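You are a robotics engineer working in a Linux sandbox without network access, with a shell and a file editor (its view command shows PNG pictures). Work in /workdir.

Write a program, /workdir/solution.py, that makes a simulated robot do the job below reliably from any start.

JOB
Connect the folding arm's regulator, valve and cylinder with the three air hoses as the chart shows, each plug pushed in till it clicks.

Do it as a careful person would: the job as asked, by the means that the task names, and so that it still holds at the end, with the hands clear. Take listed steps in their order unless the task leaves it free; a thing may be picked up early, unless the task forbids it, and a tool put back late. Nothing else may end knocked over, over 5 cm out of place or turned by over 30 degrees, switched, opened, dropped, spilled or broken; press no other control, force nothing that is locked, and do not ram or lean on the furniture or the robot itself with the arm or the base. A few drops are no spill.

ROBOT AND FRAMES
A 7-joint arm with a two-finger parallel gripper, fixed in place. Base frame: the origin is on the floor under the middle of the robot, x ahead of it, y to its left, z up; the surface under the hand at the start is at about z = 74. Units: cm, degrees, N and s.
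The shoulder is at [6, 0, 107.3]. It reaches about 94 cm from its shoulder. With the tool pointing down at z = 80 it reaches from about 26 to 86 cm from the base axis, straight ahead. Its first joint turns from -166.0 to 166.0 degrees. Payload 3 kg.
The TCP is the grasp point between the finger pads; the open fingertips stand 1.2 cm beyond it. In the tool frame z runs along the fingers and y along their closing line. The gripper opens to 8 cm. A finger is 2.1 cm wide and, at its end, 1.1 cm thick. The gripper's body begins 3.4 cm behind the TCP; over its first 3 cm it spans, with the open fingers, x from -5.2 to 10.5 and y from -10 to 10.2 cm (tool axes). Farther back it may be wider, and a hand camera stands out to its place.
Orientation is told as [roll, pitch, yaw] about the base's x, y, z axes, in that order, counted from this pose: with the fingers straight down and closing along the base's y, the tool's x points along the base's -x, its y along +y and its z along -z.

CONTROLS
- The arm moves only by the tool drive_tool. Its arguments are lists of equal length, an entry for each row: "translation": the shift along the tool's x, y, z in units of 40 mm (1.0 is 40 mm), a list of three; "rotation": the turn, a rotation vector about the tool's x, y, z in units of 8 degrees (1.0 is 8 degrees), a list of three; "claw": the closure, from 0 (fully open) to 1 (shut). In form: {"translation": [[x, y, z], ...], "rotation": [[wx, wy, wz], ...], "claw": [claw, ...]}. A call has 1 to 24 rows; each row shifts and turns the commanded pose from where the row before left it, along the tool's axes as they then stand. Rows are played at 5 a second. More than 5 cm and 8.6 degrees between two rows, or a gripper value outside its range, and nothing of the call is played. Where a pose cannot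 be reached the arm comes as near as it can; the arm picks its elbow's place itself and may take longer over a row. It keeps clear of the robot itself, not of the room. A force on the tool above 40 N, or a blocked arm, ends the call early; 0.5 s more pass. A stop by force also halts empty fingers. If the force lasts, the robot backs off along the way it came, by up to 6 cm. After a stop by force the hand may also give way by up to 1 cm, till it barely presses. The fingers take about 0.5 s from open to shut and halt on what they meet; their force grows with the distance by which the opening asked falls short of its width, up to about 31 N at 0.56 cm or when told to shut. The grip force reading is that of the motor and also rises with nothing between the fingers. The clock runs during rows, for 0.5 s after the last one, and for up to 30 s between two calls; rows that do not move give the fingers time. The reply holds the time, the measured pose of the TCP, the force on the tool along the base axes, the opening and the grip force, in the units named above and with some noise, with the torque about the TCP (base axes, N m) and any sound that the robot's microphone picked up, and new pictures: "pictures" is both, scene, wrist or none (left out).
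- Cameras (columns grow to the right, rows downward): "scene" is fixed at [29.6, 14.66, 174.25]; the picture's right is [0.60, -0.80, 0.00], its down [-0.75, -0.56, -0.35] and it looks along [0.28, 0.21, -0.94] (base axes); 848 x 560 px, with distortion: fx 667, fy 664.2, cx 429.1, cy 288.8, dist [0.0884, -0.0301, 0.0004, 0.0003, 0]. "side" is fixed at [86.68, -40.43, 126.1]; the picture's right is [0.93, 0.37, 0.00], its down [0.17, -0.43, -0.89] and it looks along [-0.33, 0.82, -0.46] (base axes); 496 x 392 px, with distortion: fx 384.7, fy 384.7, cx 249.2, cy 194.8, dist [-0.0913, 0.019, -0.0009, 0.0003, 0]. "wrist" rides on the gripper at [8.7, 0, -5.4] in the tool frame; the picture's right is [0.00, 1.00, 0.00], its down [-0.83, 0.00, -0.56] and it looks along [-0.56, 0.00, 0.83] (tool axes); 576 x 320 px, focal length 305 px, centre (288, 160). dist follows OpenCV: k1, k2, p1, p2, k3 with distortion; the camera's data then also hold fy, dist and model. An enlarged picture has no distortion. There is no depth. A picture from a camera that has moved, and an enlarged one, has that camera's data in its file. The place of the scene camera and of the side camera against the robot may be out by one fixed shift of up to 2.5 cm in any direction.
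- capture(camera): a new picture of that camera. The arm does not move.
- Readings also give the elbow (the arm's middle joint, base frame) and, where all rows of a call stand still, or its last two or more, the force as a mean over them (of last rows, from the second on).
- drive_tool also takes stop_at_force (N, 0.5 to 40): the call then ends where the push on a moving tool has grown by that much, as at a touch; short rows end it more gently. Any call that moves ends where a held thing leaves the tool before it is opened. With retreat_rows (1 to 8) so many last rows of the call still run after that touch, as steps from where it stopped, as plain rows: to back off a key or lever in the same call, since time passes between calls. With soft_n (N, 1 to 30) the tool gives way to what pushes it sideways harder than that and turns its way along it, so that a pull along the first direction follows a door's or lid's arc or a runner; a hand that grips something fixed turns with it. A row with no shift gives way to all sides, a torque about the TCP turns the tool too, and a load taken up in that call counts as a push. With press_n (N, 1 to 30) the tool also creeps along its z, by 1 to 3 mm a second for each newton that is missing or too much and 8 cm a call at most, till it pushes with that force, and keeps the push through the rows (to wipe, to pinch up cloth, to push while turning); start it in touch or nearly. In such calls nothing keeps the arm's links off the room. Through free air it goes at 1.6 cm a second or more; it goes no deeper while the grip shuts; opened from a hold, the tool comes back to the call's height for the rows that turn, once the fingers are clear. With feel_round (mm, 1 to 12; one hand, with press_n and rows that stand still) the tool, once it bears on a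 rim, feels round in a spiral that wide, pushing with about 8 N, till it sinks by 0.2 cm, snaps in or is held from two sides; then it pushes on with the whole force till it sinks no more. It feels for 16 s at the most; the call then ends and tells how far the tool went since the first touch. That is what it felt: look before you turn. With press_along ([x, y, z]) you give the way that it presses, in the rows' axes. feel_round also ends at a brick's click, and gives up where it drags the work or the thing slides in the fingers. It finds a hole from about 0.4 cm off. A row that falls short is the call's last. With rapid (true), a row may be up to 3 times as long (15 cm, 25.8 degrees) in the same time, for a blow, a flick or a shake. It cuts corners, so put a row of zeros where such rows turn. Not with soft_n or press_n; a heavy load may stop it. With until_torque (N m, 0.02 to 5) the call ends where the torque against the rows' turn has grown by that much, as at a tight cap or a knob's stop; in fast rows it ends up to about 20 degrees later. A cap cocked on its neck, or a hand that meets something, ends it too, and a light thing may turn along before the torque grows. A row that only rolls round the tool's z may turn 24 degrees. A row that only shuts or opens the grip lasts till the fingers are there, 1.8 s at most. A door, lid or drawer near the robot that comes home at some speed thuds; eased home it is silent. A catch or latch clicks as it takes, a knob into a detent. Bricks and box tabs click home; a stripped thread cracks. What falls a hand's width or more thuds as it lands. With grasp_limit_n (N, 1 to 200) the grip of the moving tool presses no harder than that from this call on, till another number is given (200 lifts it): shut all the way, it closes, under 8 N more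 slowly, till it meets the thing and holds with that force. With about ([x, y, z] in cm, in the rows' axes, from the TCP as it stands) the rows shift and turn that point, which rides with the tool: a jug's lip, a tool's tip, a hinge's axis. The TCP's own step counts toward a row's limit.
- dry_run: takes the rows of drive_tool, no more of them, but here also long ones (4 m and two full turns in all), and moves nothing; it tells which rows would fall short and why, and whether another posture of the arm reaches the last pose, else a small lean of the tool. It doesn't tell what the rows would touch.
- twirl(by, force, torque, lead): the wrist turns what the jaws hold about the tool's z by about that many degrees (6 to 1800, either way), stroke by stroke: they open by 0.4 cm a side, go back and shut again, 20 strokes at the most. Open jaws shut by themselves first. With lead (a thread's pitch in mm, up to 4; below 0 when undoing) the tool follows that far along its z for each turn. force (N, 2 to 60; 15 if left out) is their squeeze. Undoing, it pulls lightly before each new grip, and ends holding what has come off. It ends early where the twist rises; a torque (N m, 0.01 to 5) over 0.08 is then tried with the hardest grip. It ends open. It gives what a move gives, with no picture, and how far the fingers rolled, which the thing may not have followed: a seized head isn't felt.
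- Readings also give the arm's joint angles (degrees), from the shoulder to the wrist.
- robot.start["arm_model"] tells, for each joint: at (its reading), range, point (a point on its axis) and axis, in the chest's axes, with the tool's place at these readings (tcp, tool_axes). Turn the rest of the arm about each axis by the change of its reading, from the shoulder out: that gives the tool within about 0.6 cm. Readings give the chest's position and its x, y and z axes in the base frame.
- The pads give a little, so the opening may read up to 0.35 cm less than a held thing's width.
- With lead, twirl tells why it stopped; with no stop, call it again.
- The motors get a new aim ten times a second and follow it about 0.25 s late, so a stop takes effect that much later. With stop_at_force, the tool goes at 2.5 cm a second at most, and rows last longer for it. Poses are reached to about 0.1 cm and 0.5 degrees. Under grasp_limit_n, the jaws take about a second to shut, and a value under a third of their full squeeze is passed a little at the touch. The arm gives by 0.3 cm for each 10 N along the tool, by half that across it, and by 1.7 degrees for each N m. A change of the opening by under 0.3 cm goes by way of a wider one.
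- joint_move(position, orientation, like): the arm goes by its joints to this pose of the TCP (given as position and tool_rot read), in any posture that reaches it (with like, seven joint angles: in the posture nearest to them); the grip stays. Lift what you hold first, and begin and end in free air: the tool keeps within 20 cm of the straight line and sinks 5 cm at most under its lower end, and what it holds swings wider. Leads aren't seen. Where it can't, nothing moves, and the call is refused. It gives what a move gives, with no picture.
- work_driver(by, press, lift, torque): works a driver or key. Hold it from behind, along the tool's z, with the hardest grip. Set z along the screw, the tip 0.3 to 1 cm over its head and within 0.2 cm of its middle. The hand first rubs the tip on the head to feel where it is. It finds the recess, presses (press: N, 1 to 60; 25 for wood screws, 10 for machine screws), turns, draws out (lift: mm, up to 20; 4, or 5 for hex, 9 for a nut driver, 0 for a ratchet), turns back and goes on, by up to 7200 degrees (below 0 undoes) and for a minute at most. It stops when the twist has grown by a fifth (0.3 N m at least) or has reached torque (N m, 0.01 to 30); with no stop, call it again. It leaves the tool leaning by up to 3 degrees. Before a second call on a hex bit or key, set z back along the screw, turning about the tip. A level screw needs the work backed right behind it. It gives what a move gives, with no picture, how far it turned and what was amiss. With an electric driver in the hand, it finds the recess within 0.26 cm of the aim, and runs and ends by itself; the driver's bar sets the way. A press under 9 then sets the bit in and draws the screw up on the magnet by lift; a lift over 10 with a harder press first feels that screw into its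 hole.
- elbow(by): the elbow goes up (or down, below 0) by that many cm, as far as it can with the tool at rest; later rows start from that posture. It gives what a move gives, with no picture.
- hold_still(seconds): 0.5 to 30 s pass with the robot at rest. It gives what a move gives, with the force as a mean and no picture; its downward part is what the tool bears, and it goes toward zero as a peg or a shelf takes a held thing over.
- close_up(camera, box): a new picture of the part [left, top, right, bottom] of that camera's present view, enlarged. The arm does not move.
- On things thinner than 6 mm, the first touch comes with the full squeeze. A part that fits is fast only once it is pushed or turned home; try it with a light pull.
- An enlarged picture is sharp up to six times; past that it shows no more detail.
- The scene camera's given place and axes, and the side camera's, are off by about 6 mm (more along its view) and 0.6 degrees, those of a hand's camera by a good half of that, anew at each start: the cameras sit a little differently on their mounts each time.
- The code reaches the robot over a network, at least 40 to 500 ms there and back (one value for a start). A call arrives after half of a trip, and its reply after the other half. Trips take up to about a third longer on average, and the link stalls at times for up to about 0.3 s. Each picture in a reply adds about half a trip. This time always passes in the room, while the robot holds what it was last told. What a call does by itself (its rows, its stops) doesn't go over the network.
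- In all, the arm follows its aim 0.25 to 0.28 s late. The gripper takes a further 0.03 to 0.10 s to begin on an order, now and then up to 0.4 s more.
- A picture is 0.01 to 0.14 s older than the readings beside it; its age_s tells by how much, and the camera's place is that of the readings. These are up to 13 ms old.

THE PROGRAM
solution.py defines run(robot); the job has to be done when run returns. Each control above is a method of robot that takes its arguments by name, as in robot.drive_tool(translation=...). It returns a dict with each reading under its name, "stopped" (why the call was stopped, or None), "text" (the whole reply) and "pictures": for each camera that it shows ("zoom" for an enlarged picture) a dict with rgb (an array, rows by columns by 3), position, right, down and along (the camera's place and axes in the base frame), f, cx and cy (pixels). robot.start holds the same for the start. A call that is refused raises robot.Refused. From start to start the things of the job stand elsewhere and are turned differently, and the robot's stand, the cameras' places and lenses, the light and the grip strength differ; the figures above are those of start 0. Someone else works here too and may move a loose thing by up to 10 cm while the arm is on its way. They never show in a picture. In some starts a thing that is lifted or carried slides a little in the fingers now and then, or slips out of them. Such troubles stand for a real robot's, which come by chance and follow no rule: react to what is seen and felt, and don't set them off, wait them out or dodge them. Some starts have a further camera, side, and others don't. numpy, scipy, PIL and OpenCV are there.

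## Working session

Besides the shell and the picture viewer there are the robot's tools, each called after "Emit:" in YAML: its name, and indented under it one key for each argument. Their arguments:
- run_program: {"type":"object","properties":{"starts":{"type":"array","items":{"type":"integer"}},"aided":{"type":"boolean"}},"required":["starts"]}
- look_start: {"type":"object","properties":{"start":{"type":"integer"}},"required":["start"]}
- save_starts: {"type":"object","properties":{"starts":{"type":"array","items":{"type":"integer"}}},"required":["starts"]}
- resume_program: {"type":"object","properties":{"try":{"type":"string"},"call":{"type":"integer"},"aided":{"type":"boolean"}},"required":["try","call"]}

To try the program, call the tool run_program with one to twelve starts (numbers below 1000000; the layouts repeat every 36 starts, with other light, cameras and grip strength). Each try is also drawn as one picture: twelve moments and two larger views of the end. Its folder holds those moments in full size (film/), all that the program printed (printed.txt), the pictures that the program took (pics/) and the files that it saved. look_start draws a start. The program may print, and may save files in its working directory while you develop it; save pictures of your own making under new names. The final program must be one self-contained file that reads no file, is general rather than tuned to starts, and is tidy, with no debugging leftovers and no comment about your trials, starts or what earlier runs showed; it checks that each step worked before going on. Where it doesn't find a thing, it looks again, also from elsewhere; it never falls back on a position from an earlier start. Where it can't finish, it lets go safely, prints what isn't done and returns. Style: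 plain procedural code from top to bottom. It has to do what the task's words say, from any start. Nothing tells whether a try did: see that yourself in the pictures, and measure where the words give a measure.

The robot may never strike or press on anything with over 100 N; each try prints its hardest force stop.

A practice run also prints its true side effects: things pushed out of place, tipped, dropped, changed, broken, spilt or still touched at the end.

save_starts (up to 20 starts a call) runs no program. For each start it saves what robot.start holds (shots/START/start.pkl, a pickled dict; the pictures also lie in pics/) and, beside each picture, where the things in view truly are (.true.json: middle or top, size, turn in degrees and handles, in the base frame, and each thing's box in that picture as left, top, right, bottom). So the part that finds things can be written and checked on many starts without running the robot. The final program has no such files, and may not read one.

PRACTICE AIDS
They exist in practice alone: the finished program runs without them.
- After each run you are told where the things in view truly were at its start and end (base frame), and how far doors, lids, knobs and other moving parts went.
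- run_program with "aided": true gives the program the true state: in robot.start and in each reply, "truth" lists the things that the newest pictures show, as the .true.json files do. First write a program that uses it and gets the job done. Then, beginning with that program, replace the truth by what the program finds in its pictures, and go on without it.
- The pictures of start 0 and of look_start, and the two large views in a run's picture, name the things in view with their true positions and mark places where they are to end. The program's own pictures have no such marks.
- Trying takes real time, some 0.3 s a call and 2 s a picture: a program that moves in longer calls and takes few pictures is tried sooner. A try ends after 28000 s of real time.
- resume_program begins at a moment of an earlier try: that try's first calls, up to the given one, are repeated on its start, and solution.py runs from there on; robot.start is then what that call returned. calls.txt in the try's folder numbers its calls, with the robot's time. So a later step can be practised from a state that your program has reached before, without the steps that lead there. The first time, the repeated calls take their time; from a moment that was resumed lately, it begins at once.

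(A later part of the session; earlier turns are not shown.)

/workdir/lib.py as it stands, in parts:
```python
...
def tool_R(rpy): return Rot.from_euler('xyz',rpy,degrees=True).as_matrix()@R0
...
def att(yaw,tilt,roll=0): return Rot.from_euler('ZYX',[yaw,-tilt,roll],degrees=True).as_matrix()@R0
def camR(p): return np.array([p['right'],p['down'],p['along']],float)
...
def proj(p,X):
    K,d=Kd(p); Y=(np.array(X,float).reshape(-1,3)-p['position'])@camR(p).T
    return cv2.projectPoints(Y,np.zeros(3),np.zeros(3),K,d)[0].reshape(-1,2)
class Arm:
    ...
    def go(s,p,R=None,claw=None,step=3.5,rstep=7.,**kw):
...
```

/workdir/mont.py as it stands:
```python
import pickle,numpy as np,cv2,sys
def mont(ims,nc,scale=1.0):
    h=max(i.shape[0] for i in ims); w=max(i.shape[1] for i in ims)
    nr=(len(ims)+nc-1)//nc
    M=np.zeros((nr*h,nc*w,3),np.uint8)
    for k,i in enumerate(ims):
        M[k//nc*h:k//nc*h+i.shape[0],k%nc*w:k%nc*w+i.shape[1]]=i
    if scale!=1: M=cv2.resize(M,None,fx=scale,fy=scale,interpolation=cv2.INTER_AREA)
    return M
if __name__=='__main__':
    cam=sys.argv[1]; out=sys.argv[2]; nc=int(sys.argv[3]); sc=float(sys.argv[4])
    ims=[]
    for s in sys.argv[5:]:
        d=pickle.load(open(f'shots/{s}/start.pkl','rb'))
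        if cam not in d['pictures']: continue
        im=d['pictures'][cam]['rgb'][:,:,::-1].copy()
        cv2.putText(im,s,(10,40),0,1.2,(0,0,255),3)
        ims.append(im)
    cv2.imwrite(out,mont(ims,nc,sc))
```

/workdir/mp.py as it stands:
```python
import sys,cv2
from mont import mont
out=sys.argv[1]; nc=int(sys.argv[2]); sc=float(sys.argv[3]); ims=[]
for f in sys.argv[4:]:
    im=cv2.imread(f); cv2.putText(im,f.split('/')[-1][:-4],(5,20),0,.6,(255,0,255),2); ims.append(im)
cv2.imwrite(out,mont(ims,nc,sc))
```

View /workdir/v/a.png

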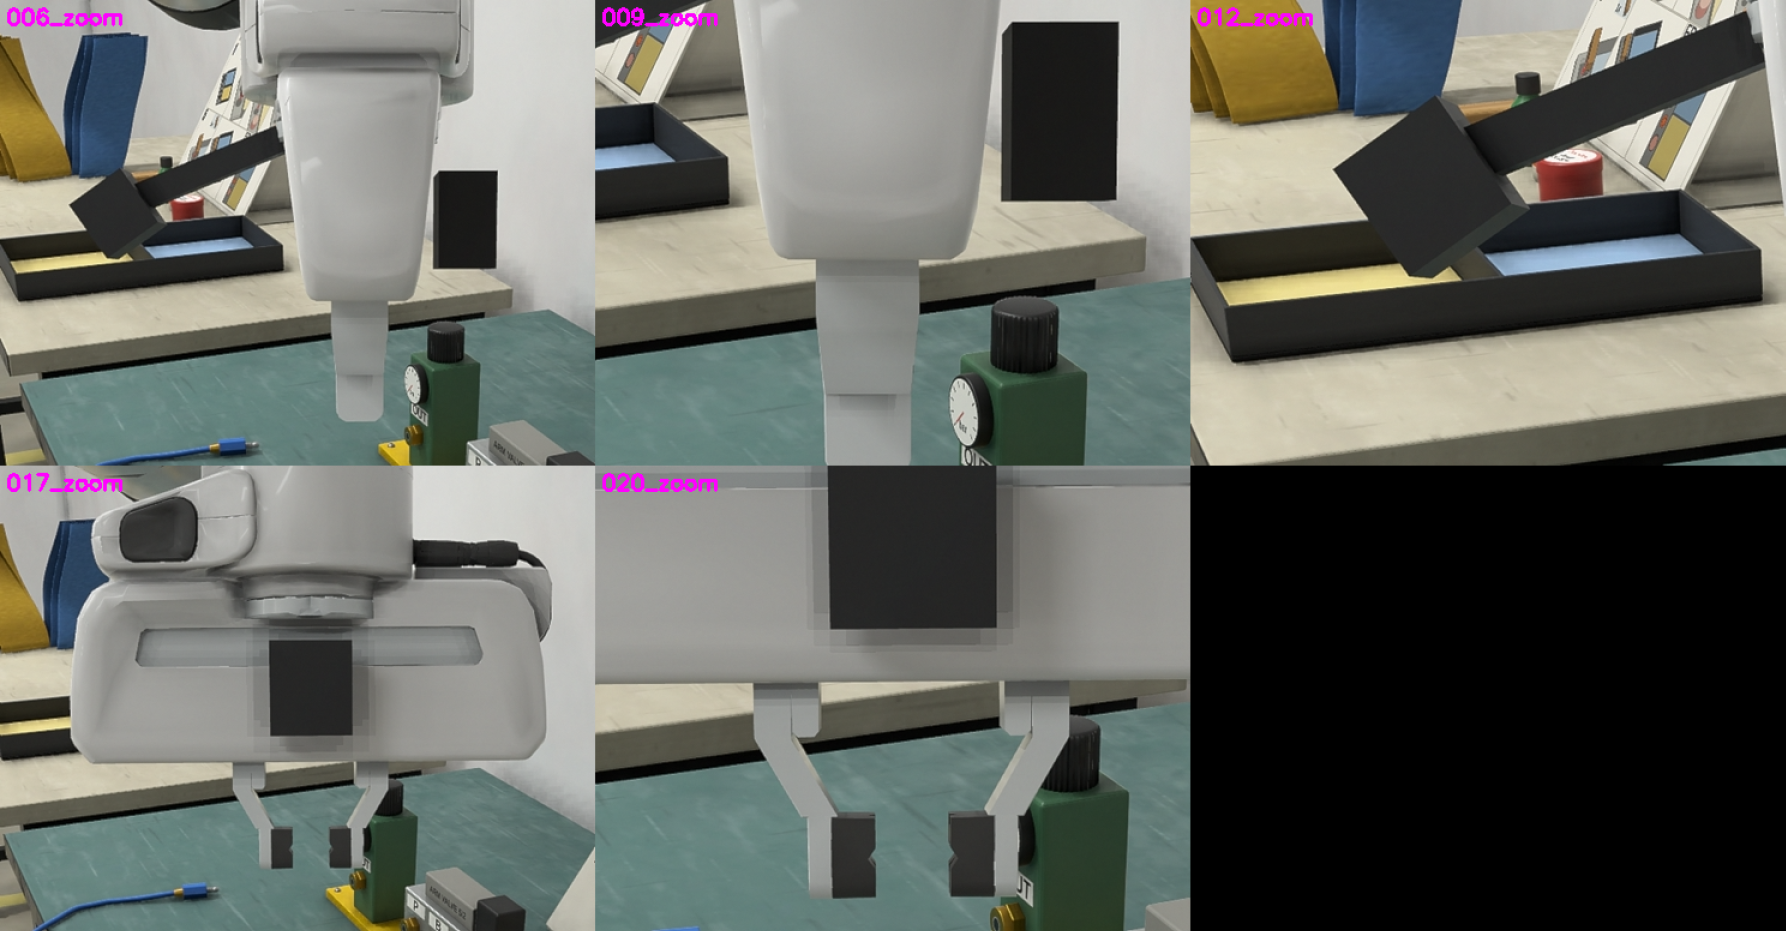

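View /workdir/v/b.png

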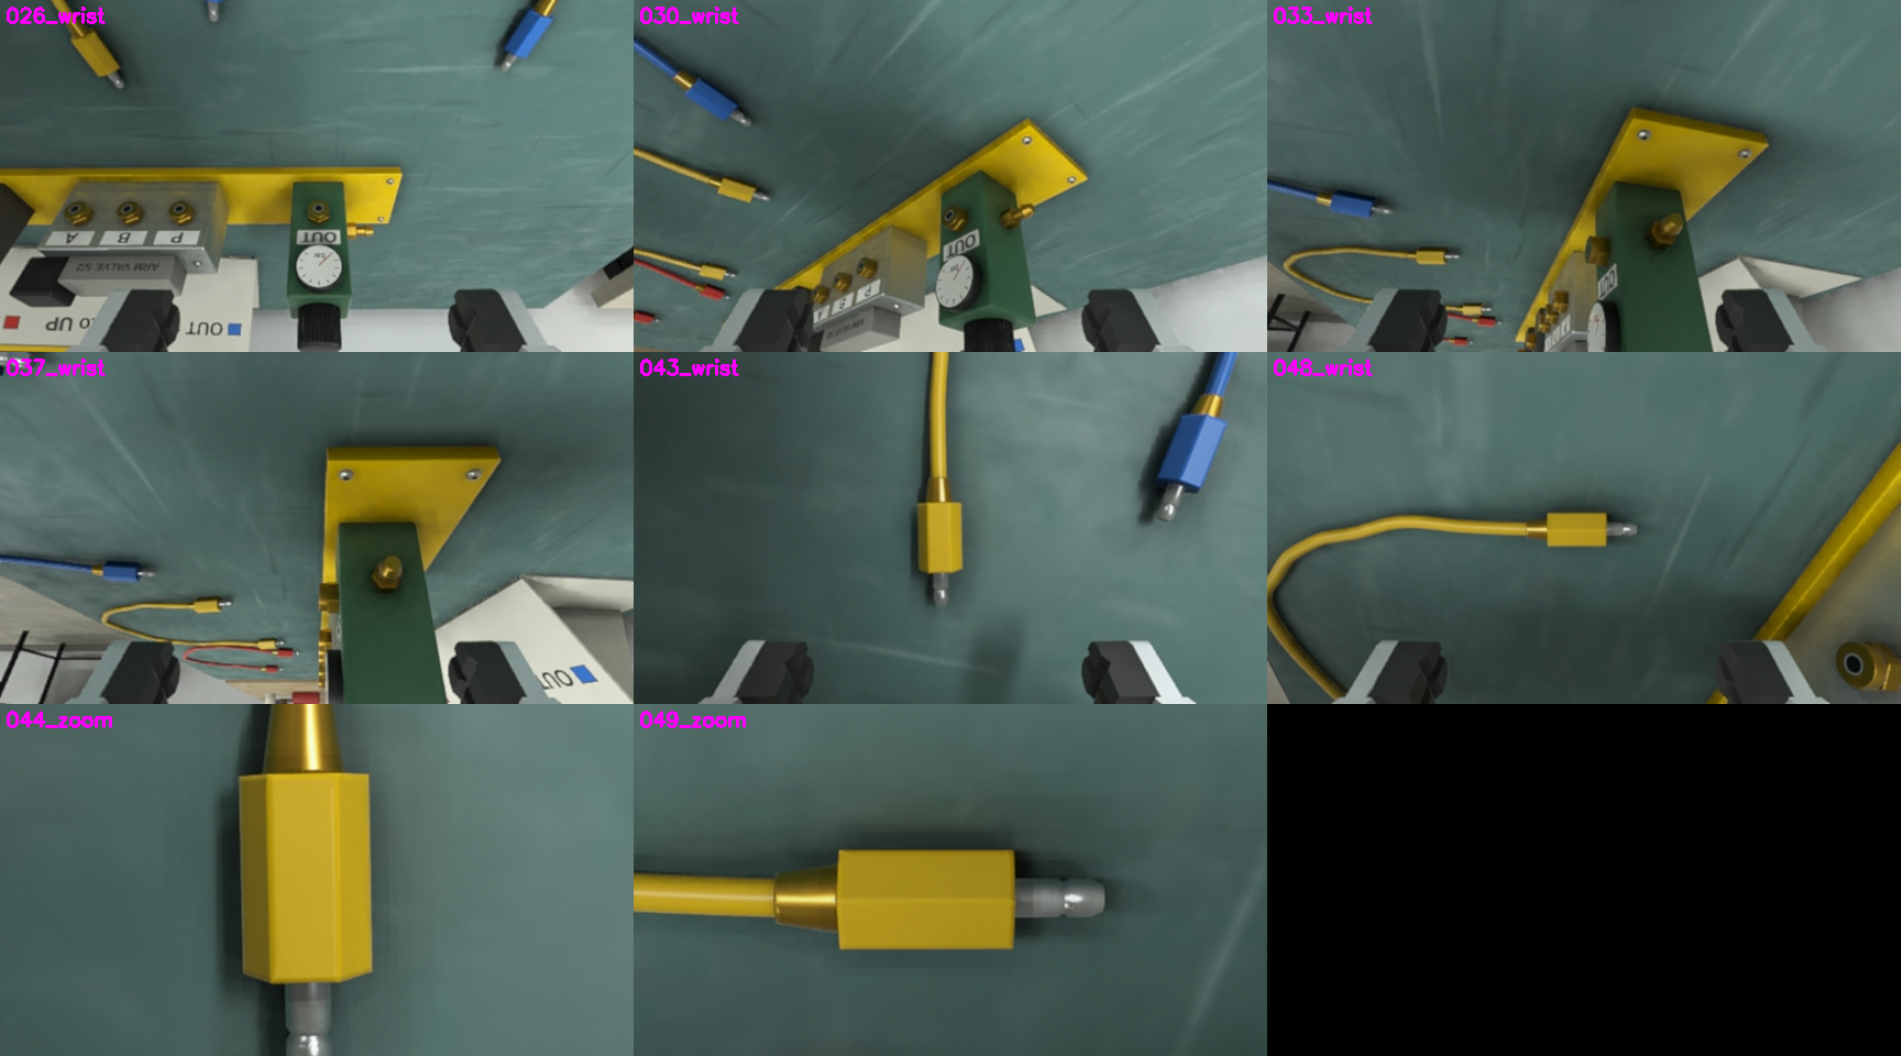

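```bash
cd /workdir; cat > ba.py <<'E'
from lib import *
import pickle,sys
from scipy.optimize import least_squares
from mont import mont
log=pickle.load(open('runs/004_start0/log.pkl','rb'))+pickle.load(open('runs/005_start0/log.pkl','rb'))
pics=[(t,list(r['pictures'].values())[0]) for t,r in log if t[:4] not in('prof','fron','over')]
S=np.array([-16.5,-4.5,0,4.5,16,29.8]); names='OUT P B A DOWN UP'.split()
B=np.array([60.43,48.11,79.55]); yaw=np.radians(44.5)
f=np.array([np.cos(yaw),np.sin(yaw),0]); u=np.array([f[1],-f[0],0]); Z=np.array([0,0,1.])
px=0.04
def tmpl(blur):
    g=np.arange(-19,20)*px; r=np.hypot(*np.meshgrid(g,g))
    s=lambda a:1/(1+np.exp(-(r-a)/0.012))
    return r,s(0.34),s(0.42)
def find(p,v):
    g=np.arange(-45,46)*px
    X=v+g[None,:,None]*u-g[:,None,None]*Z
    m=proj(p,X).reshape(len(g),len(g),2).astype(np.float32)
    im=cv2.remap(p['rgb'].astype(np.float32),m[...,0],m[...,1],cv2.INTER_CUBIC)
    r,a,b=tmpl(0)
    T=(1-a)[...,None]*np.array([25,28,28])+(a-b)[...,None]*np.array([125,125,120])+b[...,None]*np.array([105,80,20])
    sig=max(0.7,0.9*np.linalg.norm(v-p['position'])/p['f']/px)
    T=cv2.GaussianBlur(T.astype(np.float32),(0,0),sig)
    mask=(r<0.72).astype(np.float32)
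    c=cv2.matchTemplate(im,T,cv2.TM_CCOEFF_NORMED,mask=np.dstack([mask]*3)); c=np.nan_to_num(c,nan=0,posinf=0,neginf=0)
    i,j=np.unravel_index(c[1:-1,1:-1].argmax(),(c.shape[0]-2,c.shape[1]-2)); i+=1;j+=1
    di=.5*(c[i-1,j]-c[i+1,j])/(c[i-1,j]-2*c[i,j]+c[i+1,j]); dj=.5*(c[i,j-1]-c[i,j+1])/(c[i,j-1]-2*c[i,j]+c[i,j+1])
    X=v+u*(j+dj-26)*px-Z*(i+di-26)*px
    return proj(p,X)[0],c[i,j]
obs=[]
for t,p in pics:
    for k,s in enumerate(S):
        v=B+u*s; uv=proj(p,v)[0]; d=v-p['position']
        if not(15<uv[0]<560 and 15<uv[1]<305) or d@f/np.linalg.norm(d)<.55: continue
        q,c=find(p,v)
        print(t,names[k],q.round(1),round(c,2))
        if c>.8: obs.append((p,k,q,t))
def fix(p,x):
    q=dict(p); R=camR(p); q['position']=p['position']+x[:3]@R
    R=Rot.from_rotvec(x[3:6]).as_matrix().T@R; q['right'],q['down'],q['along']=R
    s=1+x[6]; q['f']=p['f']*s; q['cx']=p['cx']-0.5*OFF; q['cy']=p['cy']-0.5*OFF
    return q
for OFF in (0,1):
  for free in (3,6,7):
    def res(x):
        c=np.zeros(7); c[:free]=x[:free]
        P=x[7:].reshape(6,3)
        return np.r_[np.concatenate([(proj(fix(p,c),P[k])[0]-q)*305/p['f'] for p,k,q,t in obs]),x[:7]*1e-3]
    r=least_squares(res,np.r_[np.zeros(7),(B+S[:,None]*u).ravel()],loss='soft_l1',f_scale=.3)
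    print(OFF,free,'rms px',np.sqrt(np.mean(r.fun**2)).round(3),r.x[:3].round(3),np.degrees(r.x[3:6]).round(3),r.x[6].round(4))
    P=r.x[7:].reshape(6,3); uu=P[5]-P[0]; uu[2]=0; uu/=np.linalg.norm(uu); ff=np.array([-uu[1],uu[0],0])
    print(P[2].round(2),np.degrees(np.arctan2(ff[1],ff[0])).round(2),((P-P[2])@uu).round(2),((P-P[2])@ff).round(2),P[:,2].round(2))
for o,e in zip(obs,r.fun.reshape(-1)[:2*len(obs)].reshape(-1,2)): print(o[3],names[o[1]],e.round(2),end='; ')
E
python3 ba.py
```

```text
OUThi OUT [281. 164.] 0.84
OUThi P [135.5 162. ] 0.81
OUThi B [ 80.5 161.2] 0.84
OUThi A [ 25.2 160.5] 0.85
OUTlo OUT [277.8 282.3] 0.93
OUTlo P [ 60.3 280.8] 0.96
OUTloz OUT [268.6 264.7] 0.94
Bhi OUT [483.1 167.3] 0.84
Bhi P [337.3 165.4] 0.8
Bhi B [281.9 164.8] 0.81
Bhi A [226.2 164. ] 0.73
Bhi DOWN [ 82.2 162.1] 0.91
Blo P [367.4 278.8] 0.94
Blo B [285.6 278.2] 0.94
Blo A [203.  277.7] 0.96
Bloz P [447.3 258. ] 0.93
Bloz B [283.6 256.8] 0.94
Bloz A [118.6 255.7] 0.96
DOWNhi P [534.1 167.3] 0.79
DOWNhi B [479.8 166.7] 0.82
DOWNhi A [425. 166.] 0.84
DOWNhi DOWN [283.4 164.2] 0.82
DOWNhi UP [120.6 162.3] 0.82
DOWNlo A [490.5 283.9] 0.7
DOWNlo DOWN [281.4 282.5] 0.97
DOWNlo UP [ 39.7 280.9] 0.95
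DOWNloz DOWN [275.5 265.7] 0.95
UPhi DOWN [450.  164.7] 0.81
UPhi UP [291.3 162.8] 0.83
UPlo DOWN [530.5 278.7] 0.91
UPlo UP [295.2 276.9] 0.97
UPloz UP [302.4 257.4] 0.95
shut OUT [404.8 155. ] 0.79
shut P [290.1 140. ] 0.76
shut B [243. 134.] 0.77
shut A [193.5 127.6] 0.77
shut DOWN [ 54.  109.5] 0.87
reg0 OUT [289.2 188.6] 0.82
reg0 P [162.4 189.2] 0.74
reg0 B [114.9 189.4] 0.74
reg0 A [ 67.5 189.5] 0.78
reg1 OUT [286.4 195.2] 0.69
0 3 rms px 0.555 [-0.108  0.059  0.28 ] [0. 0. 0.] -0.0
[60.51 48.04 79.54] 44.77 [-16.5   -4.5    0.     4.48  16.04  28.97] [ 0.04 -0.04  0.    0.    0.07  0.04] [79.49 79.54 79.54 79.55 79.53 79.56]
0 6 rms px 0.301 [ 0.11  -1.343  0.753] [-0.111  0.364 -0.035] -0.0
[60.01 48.04 78.13] 44.91 [-16.49  -4.5    0.     4.51  16.02  28.99] [-0.05 -0.06  0.    0.03 -0.06 -0.05] [78.13 78.14 78.13 78.12 78.16 78.15]
0 7 rms px 0.292 [ 0.086 -1.282  1.032] [-0.045  0.4   -0.052] -0.0074
[60.09 48.1  78.09] 44.99 [-16.5   -4.5    0.     4.5   16.03  28.99] [-0.02  0.    0.    0.03 -0.05 -0.02] [78.08 78.08 78.09 78.08 78.1  78.09]
1 3 rms px 0.459 [-0.112  0.039  0.417] [-0. -0. -0.] 0.0
[60.6  48.17 79.45] 44.74 [-16.51  -4.5    0.     4.48  16.02  28.97] [ 0.02 -0.08  0.    0.01  0.06  0.02] [79.4  79.46 79.45 79.46 79.45 79.48]
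1 6 rms px 0.273 [ 0.038 -1.108  0.687] [ 0.03   0.303 -0.027] 0.0
[60.12 48.05 78.34] 44.9 [-16.5   -4.49   0.     4.51  16.02  28.99] [-0.04 -0.05  0.    0.02 -0.05 -0.04] [78.33 78.35 78.34 78.33 78.36 78.36]
1 7 rms px 0.269 [ 0.013 -1.045  0.874] [ 0.078  0.328 -0.039] -0.005
[60.18 48.09 78.33] 44.97 [-16.5   -4.5    0.     4.5   16.03  28.99] [-0.03 -0.01  0.    0.02 -0.04 -0.03] [78.32 78.33 78.33 78.32 78.34 78.33]
OUThi OUT [-0.37  0.1 ]; OUThi P [-0.36  0.22]; OUThi B [-0.27  0.28]; OUThi A [-0.19  0.29]; OUTlo OUT [ 0.15 -0.1 ]; OUTlo P [0.05 0.03]; OUTloz OUT [0.01 0.08]; Bhi OUT [ 0.03 -0.09]; Bhi P [0.29 0.04]; Bhi B [0.5 0. ]; Bhi DOWN [ 0.27 -0.13]; Blo P [-0.02 -0.06]; Blo B [-0.01 -0.05]; Blo A [ 0.06 -0.06]; Bloz P [-0.02 -0.13]; Bloz B [ 0.02 -0.11]; Bloz A [ 0.03 -0.15]; DOWNhi B [-0.07  0.03]; DOWNhi A [0.02 0.09]; DOWNhi DOWN [ 0.16 -0.11]; DOWNhi UP [ 0.6  -0.21]; DOWNlo DOWN [-0.05 -0.05]; DOWNlo UP [-0.   -0.19]; DOWNloz DOWN [-0.11  0.06]; UPhi DOWN [-0.61 -0.3 ]; UPhi UP [-0.08 -0.35]; UPlo DOWN [0.09 1.14]; UPlo UP [-0.17  1.17]; UPloz UP [0.02 0.16]; shut DOWN [ 0.01 -0.02]; reg0 OUT [-0.    0.03]; 
```

```bash
cd /workdir; cat lib.py > solution.py; cat >> solution.py <<'E'
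import pickle
def run(robot):
    A=Arm(robot); log=[]
    B=np.array([60.43,48.11,79.55]); yaw=44.8
    f=np.array([np.cos(np.radians(yaw)),np.sin(np.radians(yaw)),0]); u=np.array([f[1],-f[0],0])
    A.go(B-f*15+[0,0,22],att(yaw,0))
    for i,(s,yw,t,ro,dist,v) in enumerate([(0,0,0,0,26,.2),(0,0,25,0,22,.1),(0,30,20,0,22,.1),(0,-30,20,0,22,.1),(0,0,20,25,24,.1),(0,0,20,-25,24,.1),(0,0,30,0,17,.3),(0,0,5,0,18,.3),(-12,0,20,0,20,.2),(22,0,20,0,20,.2),(22,25,25,0,20,.2),(22,-25,10,0,22,.2)]):
        R=att(yaw+yw,t,ro); X=B+u*s
        al=R@np.array([-.561,0,.828]); dn=R@np.array([-.828,0,-.561]); d=al+v*dn; d/=np.linalg.norm(d)
        cam=X-d*dist
        A.go(cam-R@np.array([8.7,0,-5.33]),R); st=A.last['stopped']; p1=A.last['position']
        A.last=robot.hold_still(seconds=0.5)
        r=robot.capture(camera='wrist'); r['arm']=A.last; log.append(('c%d'%i,r))
        vv=160+305*v
        r=robot.close_up(camera='wrist',box=[288-110,int(vv-61),288+110,int(vv+61)]); r['arm']=A.last; log.append(('z%d'%i,r))
        print(i,A.p.round(2),p1,A.last['position'],A.last['tool_rot'],A.last['joint angles'],st)
    A.go(A.p+[0,0,15])
    pickle.dump(log,open('log.pkl','wb'))
E
```

```text
(no output)
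```

Emit:
run_program:
  starts: [0]
  aided: true

```text
start 0: the program ran to its end; ended at 42 s after 50 calls; force stops 0; side effects: none; picture: runs/006_start0/film.png
truly, at the start (base frame, cm): blue air hose middle [25.8, 45.5, 74.3]; blue hose plug middle [30.0, 60.5, 74.7], turned -55.0 degrees; blue hose plug middle [41.3, 44.0, 74.7], turned -55.0 degrees; red air hose middle [69.4, 11.5, 74.4]; red hose plug middle [74.5, 26.2, 74.7], turned -59.0 degrees; red hose plug middle [84.9, 9.1, 74.7], turned -59.0 degrees; yellow air hose middle [52.8, 25.6, 74.4]; yellow hose plug middle [51.1, 41.2, 74.7], turned -34.0 degrees; yellow hose plug middle [67.7, 30.1, 74.7], turned -34.0 degrees
truly, at the end (base frame, cm): blue air hose middle [25.8, 45.5, 74.3]; blue hose plug middle [30.0, 60.5, 74.7], turned -55.0 degrees; blue hose plug middle [41.3, 44.0, 74.7], turned -55.0 degrees; red air hose middle [69.4, 11.5, 74.4]; red hose plug middle [74.5, 26.2, 74.7], turned -59.0 degrees; red hose plug middle [84.9, 9.1, 74.7], turned -59.0 degrees; yellow air hose middle [52.8, 25.6, 74.4]; yellow hose plug middle [51.1, 41.2, 74.7], turned -34.0 degrees; yellow hose plug middle [67.7, 30.1, 74.7], turned -34.0 degrees; hose chart middle [88.6, 56.8, 87.3], turned -52.0 degrees
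0 [53.46 41.19 92.47] [53.49, 41.07, 92.48] [53.46, 41.05, 92.45] [-0.1, 0.0, 44.8] [52.0, 23.8, -12.0, 109.2, 6.4, 47.6, -8.0] None
1 [53.49 41.22 87.75] [53.38, 41.28, 87.95] [53.39, 41.25, 87.91] [-0.1, -24.8, 44.9] [45.3, 24.4, -2.3, 126.5, 17.7, 4.6, -18.7] None
2 [58.06 39.4  88.57] [57.89, 39.49, 88.63] [57.9, 39.48, 88.63] [0.1, -20.3, 74.8] [21.3, 27.6, 15.6, 116.0, 15.6, 22.5, -54.2] None
3 [51.71 45.81 88.57] [51.76, 45.73, 88.57] [51.78, 45.82, 88.53] [-0.1, -20.3, 14.9] [74.0, 29.3, -28.1, 118.5, 4.5, 18.7, 32.1] None
4 [57.   36.9  88.43] [56.94, 37.02, 88.47] [56.97, 36.98, 88.45] [24.9, -19.9, 45.0] [11.7, 27.3, 21.5, 116.5, 39.0, 31.9, -51.8] None
5 [49.2  44.76 88.43] [49.09, 44.89, 88.32] [49.09, 44.88, 88.3] [-25.1, -20.2, 45.1] [94.8, 33.5, -46.6, 122.8, -15.1, 18.9, 29.6] None
6 [55.76 43.47 82.  ] [55.61, 43.47, 81.93] [55.62, 43.47, 81.91] [0.0, -30.0, 44.8] [35.9, 36.9, 3.7, 120.3, -9.1, -7.1, 2.7] None
7 [56.34 44.05 85.11] [56.29, 44.01, 84.93] [56.32, 44.02, 84.92] [0.1, -5.2, 44.8] [33.7, 35.4, 7.9, 104.1, -6.9, 35.9, 0.6] None
8 [46.16 50.85 85.83] [46.14, 50.77, 85.72] [46.12, 50.8, 85.72] [0.0, -19.9, 44.8] [48.6, 29.2, 2.1, 119.5, -14.3, 11.8, 18.9] None
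9 [70.12 26.73 85.83] [70.4, 26.81, 85.64] [70.4, 26.76, 85.65] [0.0, -19.9, 44.8] [4.2, 37.5, 18.3, 107.1, -6.1, 19.1, -22.1] None
10 [72.93 24.33 85.1 ] [73.15, 24.29, 85.12] [73.16, 24.29, 85.15] [0.1, -24.9, 69.9] [-13.7, 46.5, 34.8, 99.9, -6.3, 26.5, -55.5] None
11 [67.82 29.58 88.3 ] [67.81, 29.66, 88.33] [67.81, 29.66, 88.32] [-0.1, -10.0, 19.9] [19.2, 32.8, 7.1, 104.0, -8.6, 33.7, 11.7] None
```

```bash
cd /workdir; sed -i "s#^log=.*#log=pickle.load(open('runs/006_start0/log.pkl','rb'))#; s/29.8\]/29]/; s/^        print(t,names.*//; s/if c>.8/if c>.68/" ba.py; cat >> ba.py <<'E'
print()
for t,r in log[::2]:
    p=r['pictures']['wrist']; R=tool_R(r['arm']['tool_rot'])
    print(t,(R.T@(p['position']-r['arm']['position'])).round(3),(camR(p)@R).round(4).tolist())
E
python3 ba.py;  python3 mp.py v/a.png 4 .8 $(ls runs/006_start0/pics/*wrist.png | tail -n +2)
```

```text
0 3 rms px 0.282 [ 0.123 -0.154  0.658] [ 0.  0. -0.] 0.0
[60.45 48.33 79.15] 44.74 [-16.5   -4.49   0.     4.49  16.02  28.98] [ 0.07 -0.    0.    0.01  0.08  0.07] [79.06 79.14 79.15 79.16 79.14 79.17]
0 6 rms px 0.19 [-0.022 -0.184  0.622] [-0.018  0.364 -0.094] 0.0
[60.45 48.33 79.13] 45.0 [-16.5  -4.5   0.    4.5  16.   29. ] [-0.01 -0.01  0.    0.01  0.01 -0.01] [79.12 79.13 79.13 79.13 79.12 79.14]
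0 7 rms px 0.19 [-0.021 -0.186  0.614] [-0.022  0.363 -0.094] 0.0004
[60.45 48.33 79.13] 45.0 [-16.5  -4.5   0.    4.5  16.   29. ] [-0.01 -0.01  0.    0.01  0.02 -0.01] [79.11 79.13 79.13 79.13 79.12 79.13]
1 3 rms px 0.217 [ 0.095 -0.186  0.646] [-0.  0. -0.] -0.0
[60.45 48.33 79.14] 44.77 [-16.5   -4.49   0.     4.49  16.02  28.98] [ 0.05 -0.    0.    0.01  0.07  0.05] [79.07 79.13 79.14 79.15 79.14 79.17]
1 6 rms px 0.13 [-0.022 -0.182  0.615] [ 0.054  0.298 -0.062] 0.0
[60.45 48.32 79.14] 44.98 [-16.49  -4.5    0.     4.5   16.    29.  ] [-0.01 -0.    0.    0.01  0.02 -0.01] [79.12 79.13 79.14 79.14 79.12 79.15]
1 7 rms px 0.13 [-0.022 -0.183  0.61 ] [ 0.051  0.298 -0.062] 0.0003
[60.45 48.32 79.13] 44.98 [-16.49  -4.5    0.     4.5   16.    29.  ] [-0.01 -0.    0.    0.01  0.02 -0.01] [79.12 79.13 79.13 79.14 79.12 79.14]
c0 OUT [-0.05 -0.12]; c0 P [ 0.09 -0.04]; c0 B [ 0.15 -0.04]; c0 A [ 0.18 -0.02]; c0 DOWN [ 0.35 -0.07]; z0 P [ 0.09 -0.  ]; z0 B [0.11 0.  ]; z0 A [0.16 0.01]; c1 OUT [-0.18  0.19]; c1 P [-0.18  0.28]; c1 B [-0.22  0.29]; c1 A [-0.24  0.27]; c1 DOWN [-0.27  0.06]; z1 P [-0.21  0.3 ]; z1 B [-0.23  0.29]; z1 A [-0.26  0.31]; c2 P [ 0.05 -0.11]; c2 B [ 0.06 -0.06]; c2 A [ 0.04 -0.03]; z2 P [0.12 0.06]; z2 B [0.07 0.08]; z2 A [0.03 0.08]; c3 P [0.03 0.02]; c3 B [0.03 0.03]; c3 A [ 0.01 -0.07]; z3 P [ 0.02 -0.06]; z3 B [ 0.02 -0.08]; z3 A [ 0.09 -0.1 ]; c4 OUT [ 0.09 -0.15]; c4 P [ 0.06 -0.02]; c4 B [ 0.02 -0.  ]; c4 A [-0.02  0.02]; c4 DOWN [-0.11 -0.21]; z4 P [ 0.02 -0.01]; z4 B [-0.01  0.  ]; z4 A [-0.05  0.04]; c5 OUT [ 0.01 -0.05]; c5 P [-0.01 -0.01]; c5 B [ 0.04 -0.03]; c5 A [ 0.03 -0.05]; c5 DOWN [ 0.09 -0.15]; z5 P [0.04 0.03]; z5 B [0.03 0.03]; z5 A [0.01 0.01]; c6 P [-0.2  -0.15]; c6 B [-0.15 -0.16]; c6 A [-0.1  -0.11]; z6 P [-0.21 -0.12]; z6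 B [-0.18 -0.12]; z6 A [-0.11 -0.13]; c7 P [ 0.23 -0.08]; c7 B [ 0.19 -0.04]; c7 A [ 0.21 -0.01]; z7 P [ 0.2  -0.01]; z7 B [ 0.19 -0.01]; z7 A [ 0.19 -0.02]; c8 OUT [0.06 0.02]; c8 P [-0.07  0.07]; c8 B [-0.1   0.08]; c8 A [-0.15  0.06]; z8 OUT [0.06 0.05]; c9 DOWN [-0.13  0.33]; c9 UP [0.05 0.34]; z9 DOWN [0.01 0.33]; c10 DOWN [ 0.   -0.09]; c10 UP [-0.1   0.02]; z10 DOWN [ 0.01 -0.09]; c11 DOWN [0.1 0. ]; c11 UP [ 0.01 -0.19]; z11 DOWN [ 0.08 -0.  ]; z11 UP [-0.02 -0.2 ]; 
c0 [ 8.712 -0.026 -5.32 ] [[-0.0, 1.0, 0.001], [-0.8275, 0.0004, -0.5615], [-0.5615, -0.0008, 0.8275]]
c1 [ 8.718 -0.041 -5.306] [[0.0013, 1.0001, 0.0015], [-0.8274, 0.002, -0.5617], [-0.5617, -0.0005, 0.8273]]
c2 [ 8.708 -0.029 -5.343] [[0.0003, 1.0001, 0.0002], [-0.8283, 0.0004, -0.5603], [-0.5603, -0.0001, 0.8282]]
c3 [ 8.661 -0.046 -5.336] [[0.0011, 1.0, 0.0016], [-0.8273, 0.0019, -0.5617], [-0.5617, -0.0007, 0.8274]]
c4 [ 8.687 -0.052 -5.379] [[-0.0, 1.0001, 0.0019], [-0.8277, 0.0011, -0.5611], [-0.5611, -0.0016, 0.8277]]
c5 [ 8.709 -0.018 -5.295] [[0.0013, 1.0001, 0.0007], [-0.8276, 0.0015, -0.5613], [-0.5613, 0.0002, 0.8276]]
c6 [ 8.716 -0.057 -5.367] [[0.0014, 1.0, 0.0002], [-0.8276, 0.0013, -0.5613], [-0.5614, 0.0007, 0.8276]]
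c7 [ 8.681 -0.044 -5.329] [[0.0005, 1.0, 0.0015], [-0.8278, 0.0013, -0.5611], [-0.5611, -0.001, 0.8278]]
c8 [ 8.707 -0.035 -5.321] [[0.0002, 1.0, 0.0019], [-0.8272, 0.0012, -0.5618], [-0.5618, -0.0015, 0.8273]]
c9 [ 8.734 -0.042 -5.31 ] [[0.0002, 1.0, 0.0015], [-0.8274, 0.001, -0.5616], [-0.5616, -0.0011, 0.8273]]
c10 [ 8.706 -0.035 -5.309] [[0.0013, 1.0, -0.0003], [-0.8272, 0.0007, -0.5618], [-0.5618, 0.0008, 0.8273]]
c11 [ 8.67  -0.039 -5.337] [[0.0004, 1.0, 0.0017], [-0.827, 0.0013, -0.5622], [-0.5623, -0.0013, 0.8269]]
```

```bash
cd /workdir; cat lib.py > solution.py; cat >> solution.py <<'E'
import pickle
def run(robot):
    A=Arm(robot); log=[]
    B=np.array([60.45,48.32,79.13]); yaw=45.
    f=np.array([np.cos(np.radians(yaw)),np.sin(np.radians(yaw)),0]); u=np.array([f[1],-f[0],0]); Z=np.array([0,0,1.])
    def pr(tag):
        r=A.last; F=np.array(r['contact_force']); e=np.array(r['position'])-A.p
        print(tag,r['time'],'err',np.round([e@f,e@u,e[2]],2),'F',np.round([F@f,F@u,F[2]],1),r['finger_gap'],r['finger_force'],r['stopped'],[l for l in r['text'].split('\n') if 'sound' in l or 'click' in l])
    def zoom(X,cams=('side','scene')):
        for c in cams:
            a,b=proj(robot.start['pictures'][c],X)[0]; w=42 if c=='side' else 100
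            robot.close_up(camera=c,box=[int(a-w),int(b-w*.7),int(a+w),int(b+w*.7)])
    def exact(p,R):
        A.go(p,R)
        for i in range(2):
            e=p-np.array(A.last['position'])
            if np.linalg.norm(e)<.04: break
            A.go(A.p+e,R); print('  corr',e.round(2),(p-np.array(A.last['position'])).round(2))
    def job(c,pyaw,s,tilt,back):
        d=np.array([np.cos(np.radians(pyaw)),np.sin(np.radians(pyaw)),0]); R=att(pyaw,tilt)
        g=np.array(c)-d*(0.2+back)
        A.go(g+Z*10,R,claw=.55); exact(g+Z*1.6,R); pr('above')
        A.go(A.p-Z*1.5,step=.1,stop_at_force=3); pr('touch'); print(A.last['position'])
        h=A.last['position'][2]+.15
        exact(np.r_[g[:2],h],R); pr('at')
        A.go(A.p,claw=1); pr('shut'); held=np.array(A.last['position']); robot.capture(camera='wrist')
        off=held[2]-74.74
        A.go(A.p+Z*6); pr('lift'); robot.capture(camera='wrist'); zoom(A.p)
        R=att(yaw,tilt); T=B+u*s+Z*off-f*(1.35+back)
        A.go(T-f*5+Z*1.5,R,step=2); exact(T-f*2.0,R); pr('pre'); robot.capture(camera='wrist'); zoom(A.p)
        for i in range(16):
            A.go(A.p+f*.2,stop_at_force=30); pr('push %.2f'%((np.array(A.last['position'])-T)@f))
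            if A.last['stopped'] or 'click' in A.last['text']: print(A.last['text']); break
        robot.capture(camera='wrist'); zoom(A.p)
        A.go(A.p-f*.3,stop_at_force=8); pr('pull')
        A.go(A.p,claw=.6); A.go(A.p+Z*8-f*1); robot.capture(camera='wrist'); robot.capture(camera='scene')
        print([t for t in A.last['truth'] if 'plug' in t['name']])
    job([30.0,60.5,74.7],35,-16.5,30,.5)
    job([51.1,41.2,74.7],56,0,20,0)
E
```

```text
(no output)
```

Emit:
run_program:
  starts: [0]
  aided: true

```text
start 0: the program ran to its end; ended at 73 s after 90 calls; force stops 0; side effects: none; picture: runs/007_start0/film.png
truly, at the start (base frame, cm): blue air hose middle [25.8, 45.5, 74.3]; blue hose plug middle [30.0, 60.5, 74.7], turned -55.0 degrees; blue hose plug middle [41.3, 44.0, 74.7], turned -55.0 degrees; red air hose middle [69.4, 11.5, 74.4]; red hose plug middle [74.5, 26.2, 74.7], turned -59.0 degrees; red hose plug middle [84.9, 9.1, 74.7], turned -59.0 degrees; yellow air hose middle [52.8, 25.6, 74.4]; yellow hose plug middle [51.1, 41.2, 74.7], turned -34.0 degrees; yellow hose plug middle [67.7, 30.1, 74.7], turned -34.0 degrees
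truly, at the end (base frame, cm): blue air hose middle [41.6, 44.3, 75.7]; blue hose plug middle [48.0, 59.3, 79.2], turned -45.0 degrees; blue hose plug middle [54.4, 43.6, 74.8], turned -45.0 degrees; red air hose middle [69.4, 11.5, 74.4]; red hose plug middle [74.5, 26.2, 74.7], turned -59.0 degrees; red hose plug middle [84.9, 9.1, 74.7], turned -59.0 degrees; yellow air hose middle [54.3, 30.8, 74.9]; yellow hose plug middle [58.9, 46.3, 75.0], turned -53.0 degrees; yellow hose plug middle [68.5, 30.0, 74.7], turned -46.0 degrees; hose chart middle [88.6, 56.8, 87.3], turned -52.0 degrees
.03] F [-0.1 -0.2  0.1] 3.55 0.0 None []
shut 49.6 err [0.07 0.05 0.01] F [0.8 0.2 0.8] 2.05 31.1 None []
lift 50.7 err [-0.17  0.09 -0.02] F [ 0.4  0.3 -0.9] 2.05 30.6 None []
  corr [-0.17 -0.03  0.15] [-0.03  0.06 -0.08]
  corr [-0.03  0.06 -0.08] [ 0.03 -0.06 -0.05]
pre 54.7 err [ 0.14  0.1  -0.02] F [0.1 0.1 0.2] 1.99 31.1 None []
push -1.83 56.1 err [ 0.08  0.05 -0.11] F [-0.3 -0.6 -1.3] 1.98 31.4 None []
push -1.68 56.9 err [ 0.04  0.06 -0.13] F [-0.5  0.1  0.6] 1.98 30.8 None []
push -1.43 57.6 err [ 0.09  0.1  -0.11] F [-0.6  0.3 -0.3] 1.99 30.7 None []
push -1.27 58.4 err [ 0.05  0.05 -0.11] F [ 0.6 -0.6 -0.9] 1.99 30.6 None []
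push -1.25 59.2 err [-0.13  0.03 -0.11] F [-5.3  0.6  0.3] 1.99 31.2 None []
push -1.23 60.0 err [-0.31  0.04 -0.14] F [-12.4   0.7   1. ] 1.98 31.2 None []
push -1.21 60.8 err [-0.49  0.05 -0.24] F [-15.6   0.   -1.2] 2.01 30.9 None []
push -1.15 61.6 err [-0.64  0.05 -0.38] F [-19.9   1.1  -1.7] 2.01 31.0 None []
push -1.00 62.4 err [-0.68  0.08 -0.42] F [-18.2  -0.4  -2. ] 1.94 31.5 None []
push -0.95 63.2 err [-0.83  0.07 -0.47] F [-21.8   0.4  -1.8] 1.94 31.2 None []
push -0.61 64.0 err [-0.69  0.11 -0.39] F [-18.8   0.1  -1.1] 1.9 30.9 None []
push -0.23 64.8 err [-0.51  0.23 -0.27] F [-13.9   2.5   0.7] 1.39 30.3 None []
push -0.22 65.5 err [-0.7   0.21 -0.29] F [-21.4   1.3   2.1] 1.39 31.4 None []
push -0.21 66.3 err [-0.9   0.18 -0.31] F [-24.5   1.6  -0.5] 1.38 30.6 None []
push -0.21 67.1 err [-1.1   0.16 -0.33] F [-30.7   0.7   1.5] 1.39 30.8 None []
push -0.10 67.9 err [-1.18  0.16 -0.44] F [-33.3   1.2   0.1] 1.39 31.0 None []
pull 69.1 err [-0.88  0.13 -0.49] F [-23.3   0.2  -0.4] 1.39 31.1 None []
[{'name': 'blue hose plug', 'centre': [48.0, 59.3, 79.2], 'size': [1.7, 1.5, 5.0], 'yaw': -45.0, 'tilt': 91, 'foot_top_z': [78.4, 79.9]}, {'name': 'blue hose plug', 'centre': [54.4, 43.6, 74.8], 'size': [1.7, 1.5, 5.0], 'yaw': -45.0, 'tilt': 90, 'foot_top_z': [74.0, 75.5]}, {'name': 'red hose plug', 'centre': [74.5, 26.2, 74.7], 'size': [1.7, 1.5, 5.0], 'yaw': -59.0, 'tilt': 90, 'foot_top_z': [74.0, 75.5]}, {'name': 'red hose plug', 'centre': [84.9, 9.1, 74.7], 'size': [1.7, 1.5, 5.0], 'yaw': -59.0, 'tilt': 90, 'foot_top_z': [74.0, 75.5]}, {'name': 'yellow hose plug', 'centre': [58.9, 46.3, 75.0], 'size': [1.7, 1.5, 5.0], 'yaw': -53.0, 'tilt': 79, 'foot_top_z': [73.7, 76.3]}, {'name': 'yellow hose plug', 'centre': [68.5, 30.0, 74.7], 'size': [1.7, 1.5, 5.0], 'yaw':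 -46.0, 'tilt': 90, 'foot_top_z': [74.0, 75.5]}]
```

```bash
cd /workdir; cut -c1-200 runs/007_start0/printed.txt | head -70; ls runs/007_start0/pics/*.png | wc -l; python3 mp.py v/a.png 4 .6 $(ls runs/007_start0/pics/*.png | tail -n +4)
```

```text
  corr [ 0.05  0.22 -0.08] [ 0.02 -0.05  0.03]
  corr [ 0.02 -0.05  0.03] [-0.01 -0.11  0.04]
above 4.8 err [-0.07  0.    0.01] F [ 0.9  0.1 -0.7] 3.6 0.1 None []
touch 7.2 err [0. 0. 0.] F [-1.5 -0.4  0. ] 3.6 0.1 stopped in row 9: the force on the tool changed by as much as was asked; the commanded pose now lies on the row's line, as far along as the tool got
[29.47, 60.32, 75.58]
  corr [ 0.04 -0.01  0.06] [-0.11  0.05 -0.04]
  corr [-0.11  0.05 -0.04] [ 0.14  0.08 -0.02]
at 9.6 err [-0.12  0.04 -0.  ] F [-0.4  0.4  0.1] 3.6 0.0 None []
shut 10.6 err [-0.12  0.05 -0.  ] F [ 0.4  0.1 -1. ] 1.55 31.1 None []
lift 11.9 err [-0.16  0.17 -0.09] F [-0.1 -0.3  0.3] 1.55 30.9 None []
  corr [-0.16  0.24  0.06] [ 0.08 -0.09 -0.01]
  corr [ 0.08 -0.09 -0.01] [ 0.04  0.   -0.04]
pre 16.8 err [-0.09  0.14 -0.01] F [ 0.1 -0.3 -0.8] 1.55 30.5 None []
push -1.81 18.0 err [-0.07  0.18 -0.01] F [0.1 0.6 0.6] 1.55 31.2 None []
push -1.66 18.8 err [-0.11  0.12  0.1 ] F [ 0.1  0.2 -0.3] 1.55 31.2 None []
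push -1.51 19.6 err [-0.17  0.12  0.  ] F [ 0.6 -0.4 -0.2] 1.55 30.8 None []
push -1.18 20.4 err [-0.04  0.14  0.06] F [-0.  -0.8 -0.1] 1.55 31.1 None []
push -1.04 21.2 err [-0.1   0.07  0.06] F [-2.1 -2.  -0.1] 1.55 30.4 None []
push -0.93 21.9 err [-0.19  0.09  0.05] F [-2.2 -1.1  1.7] 1.55 31.0 None []
push -0.77 22.7 err [-0.22  0.08  0.05] F [-3.5 -1.1 -0.1] 1.55 31.0 None []
push -0.59 23.5 err [-0.25  0.06  0.06] F [-5.1 -1.3 -0.1] 1.55 31.0 None []
push -0.53 24.4 err [-0.39  0.06  0.06] F [-6.9 -2.2  0.4] 1.55 30.9 None []
push -0.41 25.2 err [-0.47  0.08  0.05] F [-10.2  -1.6   2.2] 1.55 30.7 None []
push -0.17 26.0 err [-0.42  0.07  0.04] F [-8.5  1.4 -0.7] 1.55 30.8 None []
push 0.03 26.8 err [-0.43  0.07  0.05] F [-12.4   0.8   1. ] 1.55 30.8 None []
push 0.03 27.6 err [-0.63  0.07  0.06] F [-14.8   2.3   0.4] 1.55 30.7 None []
push 0.03 28.4 err [-0.82  0.07  0.06] F [-21.7  -0.8   2. ] 1.55 30.9 None []
push 0.04 29.1 err [-1.02  0.08  0.05] F [-28.6  -1.1   4.1] 1.55 30.7 None []
push 0.09 29.9 err [-1.17  0.07  0.03] F [-34.3   2.5   5.7] 1.55 30.9 None []
pull 31.1 err [-0.87  0.07  0.02] F [-24.2   0.7   2.4] 1.55 31.2 None []
[{'name': 'blue hose plug', 'centre': [48.0, 59.3, 79.2], 'size': [1.7, 1.5, 5.0], 'yaw': -45.0, 'tilt': 90, 'foot_top_z': [78.4, 79.9]}, {'name': 'blue hose plug', 'centre': [48.6, 40.0, 74.7], 'size
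  corr [-0.03  0.37 -0.4 ] [ 0.13 -0.06  0.16]
  corr [ 0.13 -0.06  0.16] [-0.01 -0.14  0.01]
above 38.9 err [-0.19  0.07  0.23] F [ 1.  -0.8 -1.1] 3.55 0.1 None []
touch 41.6 err [0. 0. 0.] F [-0.3  0.   0.6] 3.55 0.1 stopped in row 11: the force on the tool changed by as much as was asked; the commanded pose now lies on the row's line, as far along as the tool 
[51.03, 41.22, 75.49]
  corr [-0.01 -0.05  0.06] [-0.   -0.03 -0.06]
  corr [-0.   -0.03 -0.06] [-0.07  0.06  0.03]
at 44.0 err [ 0.07  0.06 -0.03] F [-0.1 -0.2  0.1] 3.55 0.0 None []
shut 49.6 err [0.07 0.05 0.01] F [0.8 0.2 0.8] 2.05 31.1 None []
lift 50.7 err [-0.17  0.09 -0.02] F [ 0.4  0.3 -0.9] 2.05 30.6 None []
  corr [-0.17 -0.03  0.15] [-0.03  0.06 -0.08]
  corr [-0.03  0.06 -0.08] [ 0.03 -0.06 -0.05]
pre 54.7 err [ 0.14  0.1  -0.02] F [0.1 0.1 0.2] 1.99 31.1 None []
push -1.83 56.1 err [ 0.08  0.05 -0.11] F [-0.3 -0.6 -1.3] 1.98 31.4 None []
push -1.68 56.9 err [ 0.04  0.06 -0.13] F [-0.5  0.1  0.6] 1.98 30.8 None []
push -1.43 57.6 err [ 0.09  0.1  -0.11] F [-0.6  0.3 -0.3] 1.99 30.7 None []
push -1.27 58.4 err [ 0.05  0.05 -0.11] F [ 0.6 -0.6 -0.9] 1.99 30.6 None []
push -1.25 59.2 err [-0.13  0.03 -0.11] F [-5.3  0.6  0.3] 1.99 31.2 None []
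push -1.23 60.0 err [-0.31  0.04 -0.14] F [-12.4   0.7   1. ] 1.98 31.2 None []
push -1.21 60.8 err [-0.49  0.05 -0.24] F [-15.6   0.   -1.2] 2.01 30.9 None []
push -1.15 61.6 err [-0.64  0.05 -0.38] F [-19.9   1.1  -1.7] 2.01 31.0 None []
push -1.00 62.4 err [-0.68  0.08 -0.42] F [-18.2  -0.4  -2. ] 1.94 31.5 None []
push -0.95 63.2 err [-0.83  0.07 -0.47] F [-21.8   0.4  -1.8] 1.94 31.2 None []
push -0.61 64.0 err [-0.69  0.11 -0.39] F [-18.8   0.1  -1.1] 1.9 30.9 None []
push -0.23 64.8 err [-0.51  0.23 -0.27] F [-13.9   2.5   0.7] 1.39 30.3 None []
push -0.22 65.5 err [-0.7   0.21 -0.29] F [-21.4   1.3   2.1] 1.39 31.4 None []
push -0.21 66.3 err [-0.9   0.18 -0.31] F [-24.5   1.6  -0.5] 1.38 30.6 None []
push -0.21 67.1 err [-1.1   0.16 -0.33] F [-30.7   0.7   1.5] 1.39 30.8 None []
push -0.10 67.9 err [-1.18  0.16 -0.44] F [-33.3   1.2   0.1] 1.39 31.0 None []
pull 69.1 err [-0.88  0.13 -0.49] F [-23.3   0.2  -0.4] 1.39 31.1 None []
[{'name': 'blue hose plug', 'centre': [48.0, 59.3, 79.2], 'size': [1.7, 1.5, 5.0], 'yaw': -45.0, 'tilt': 91, 'foot_top_z': [78.4, 79.9]}, {'name': 'blue hose plug', 'centre': [54.4, 43.6, 74.8], 'size
27
```

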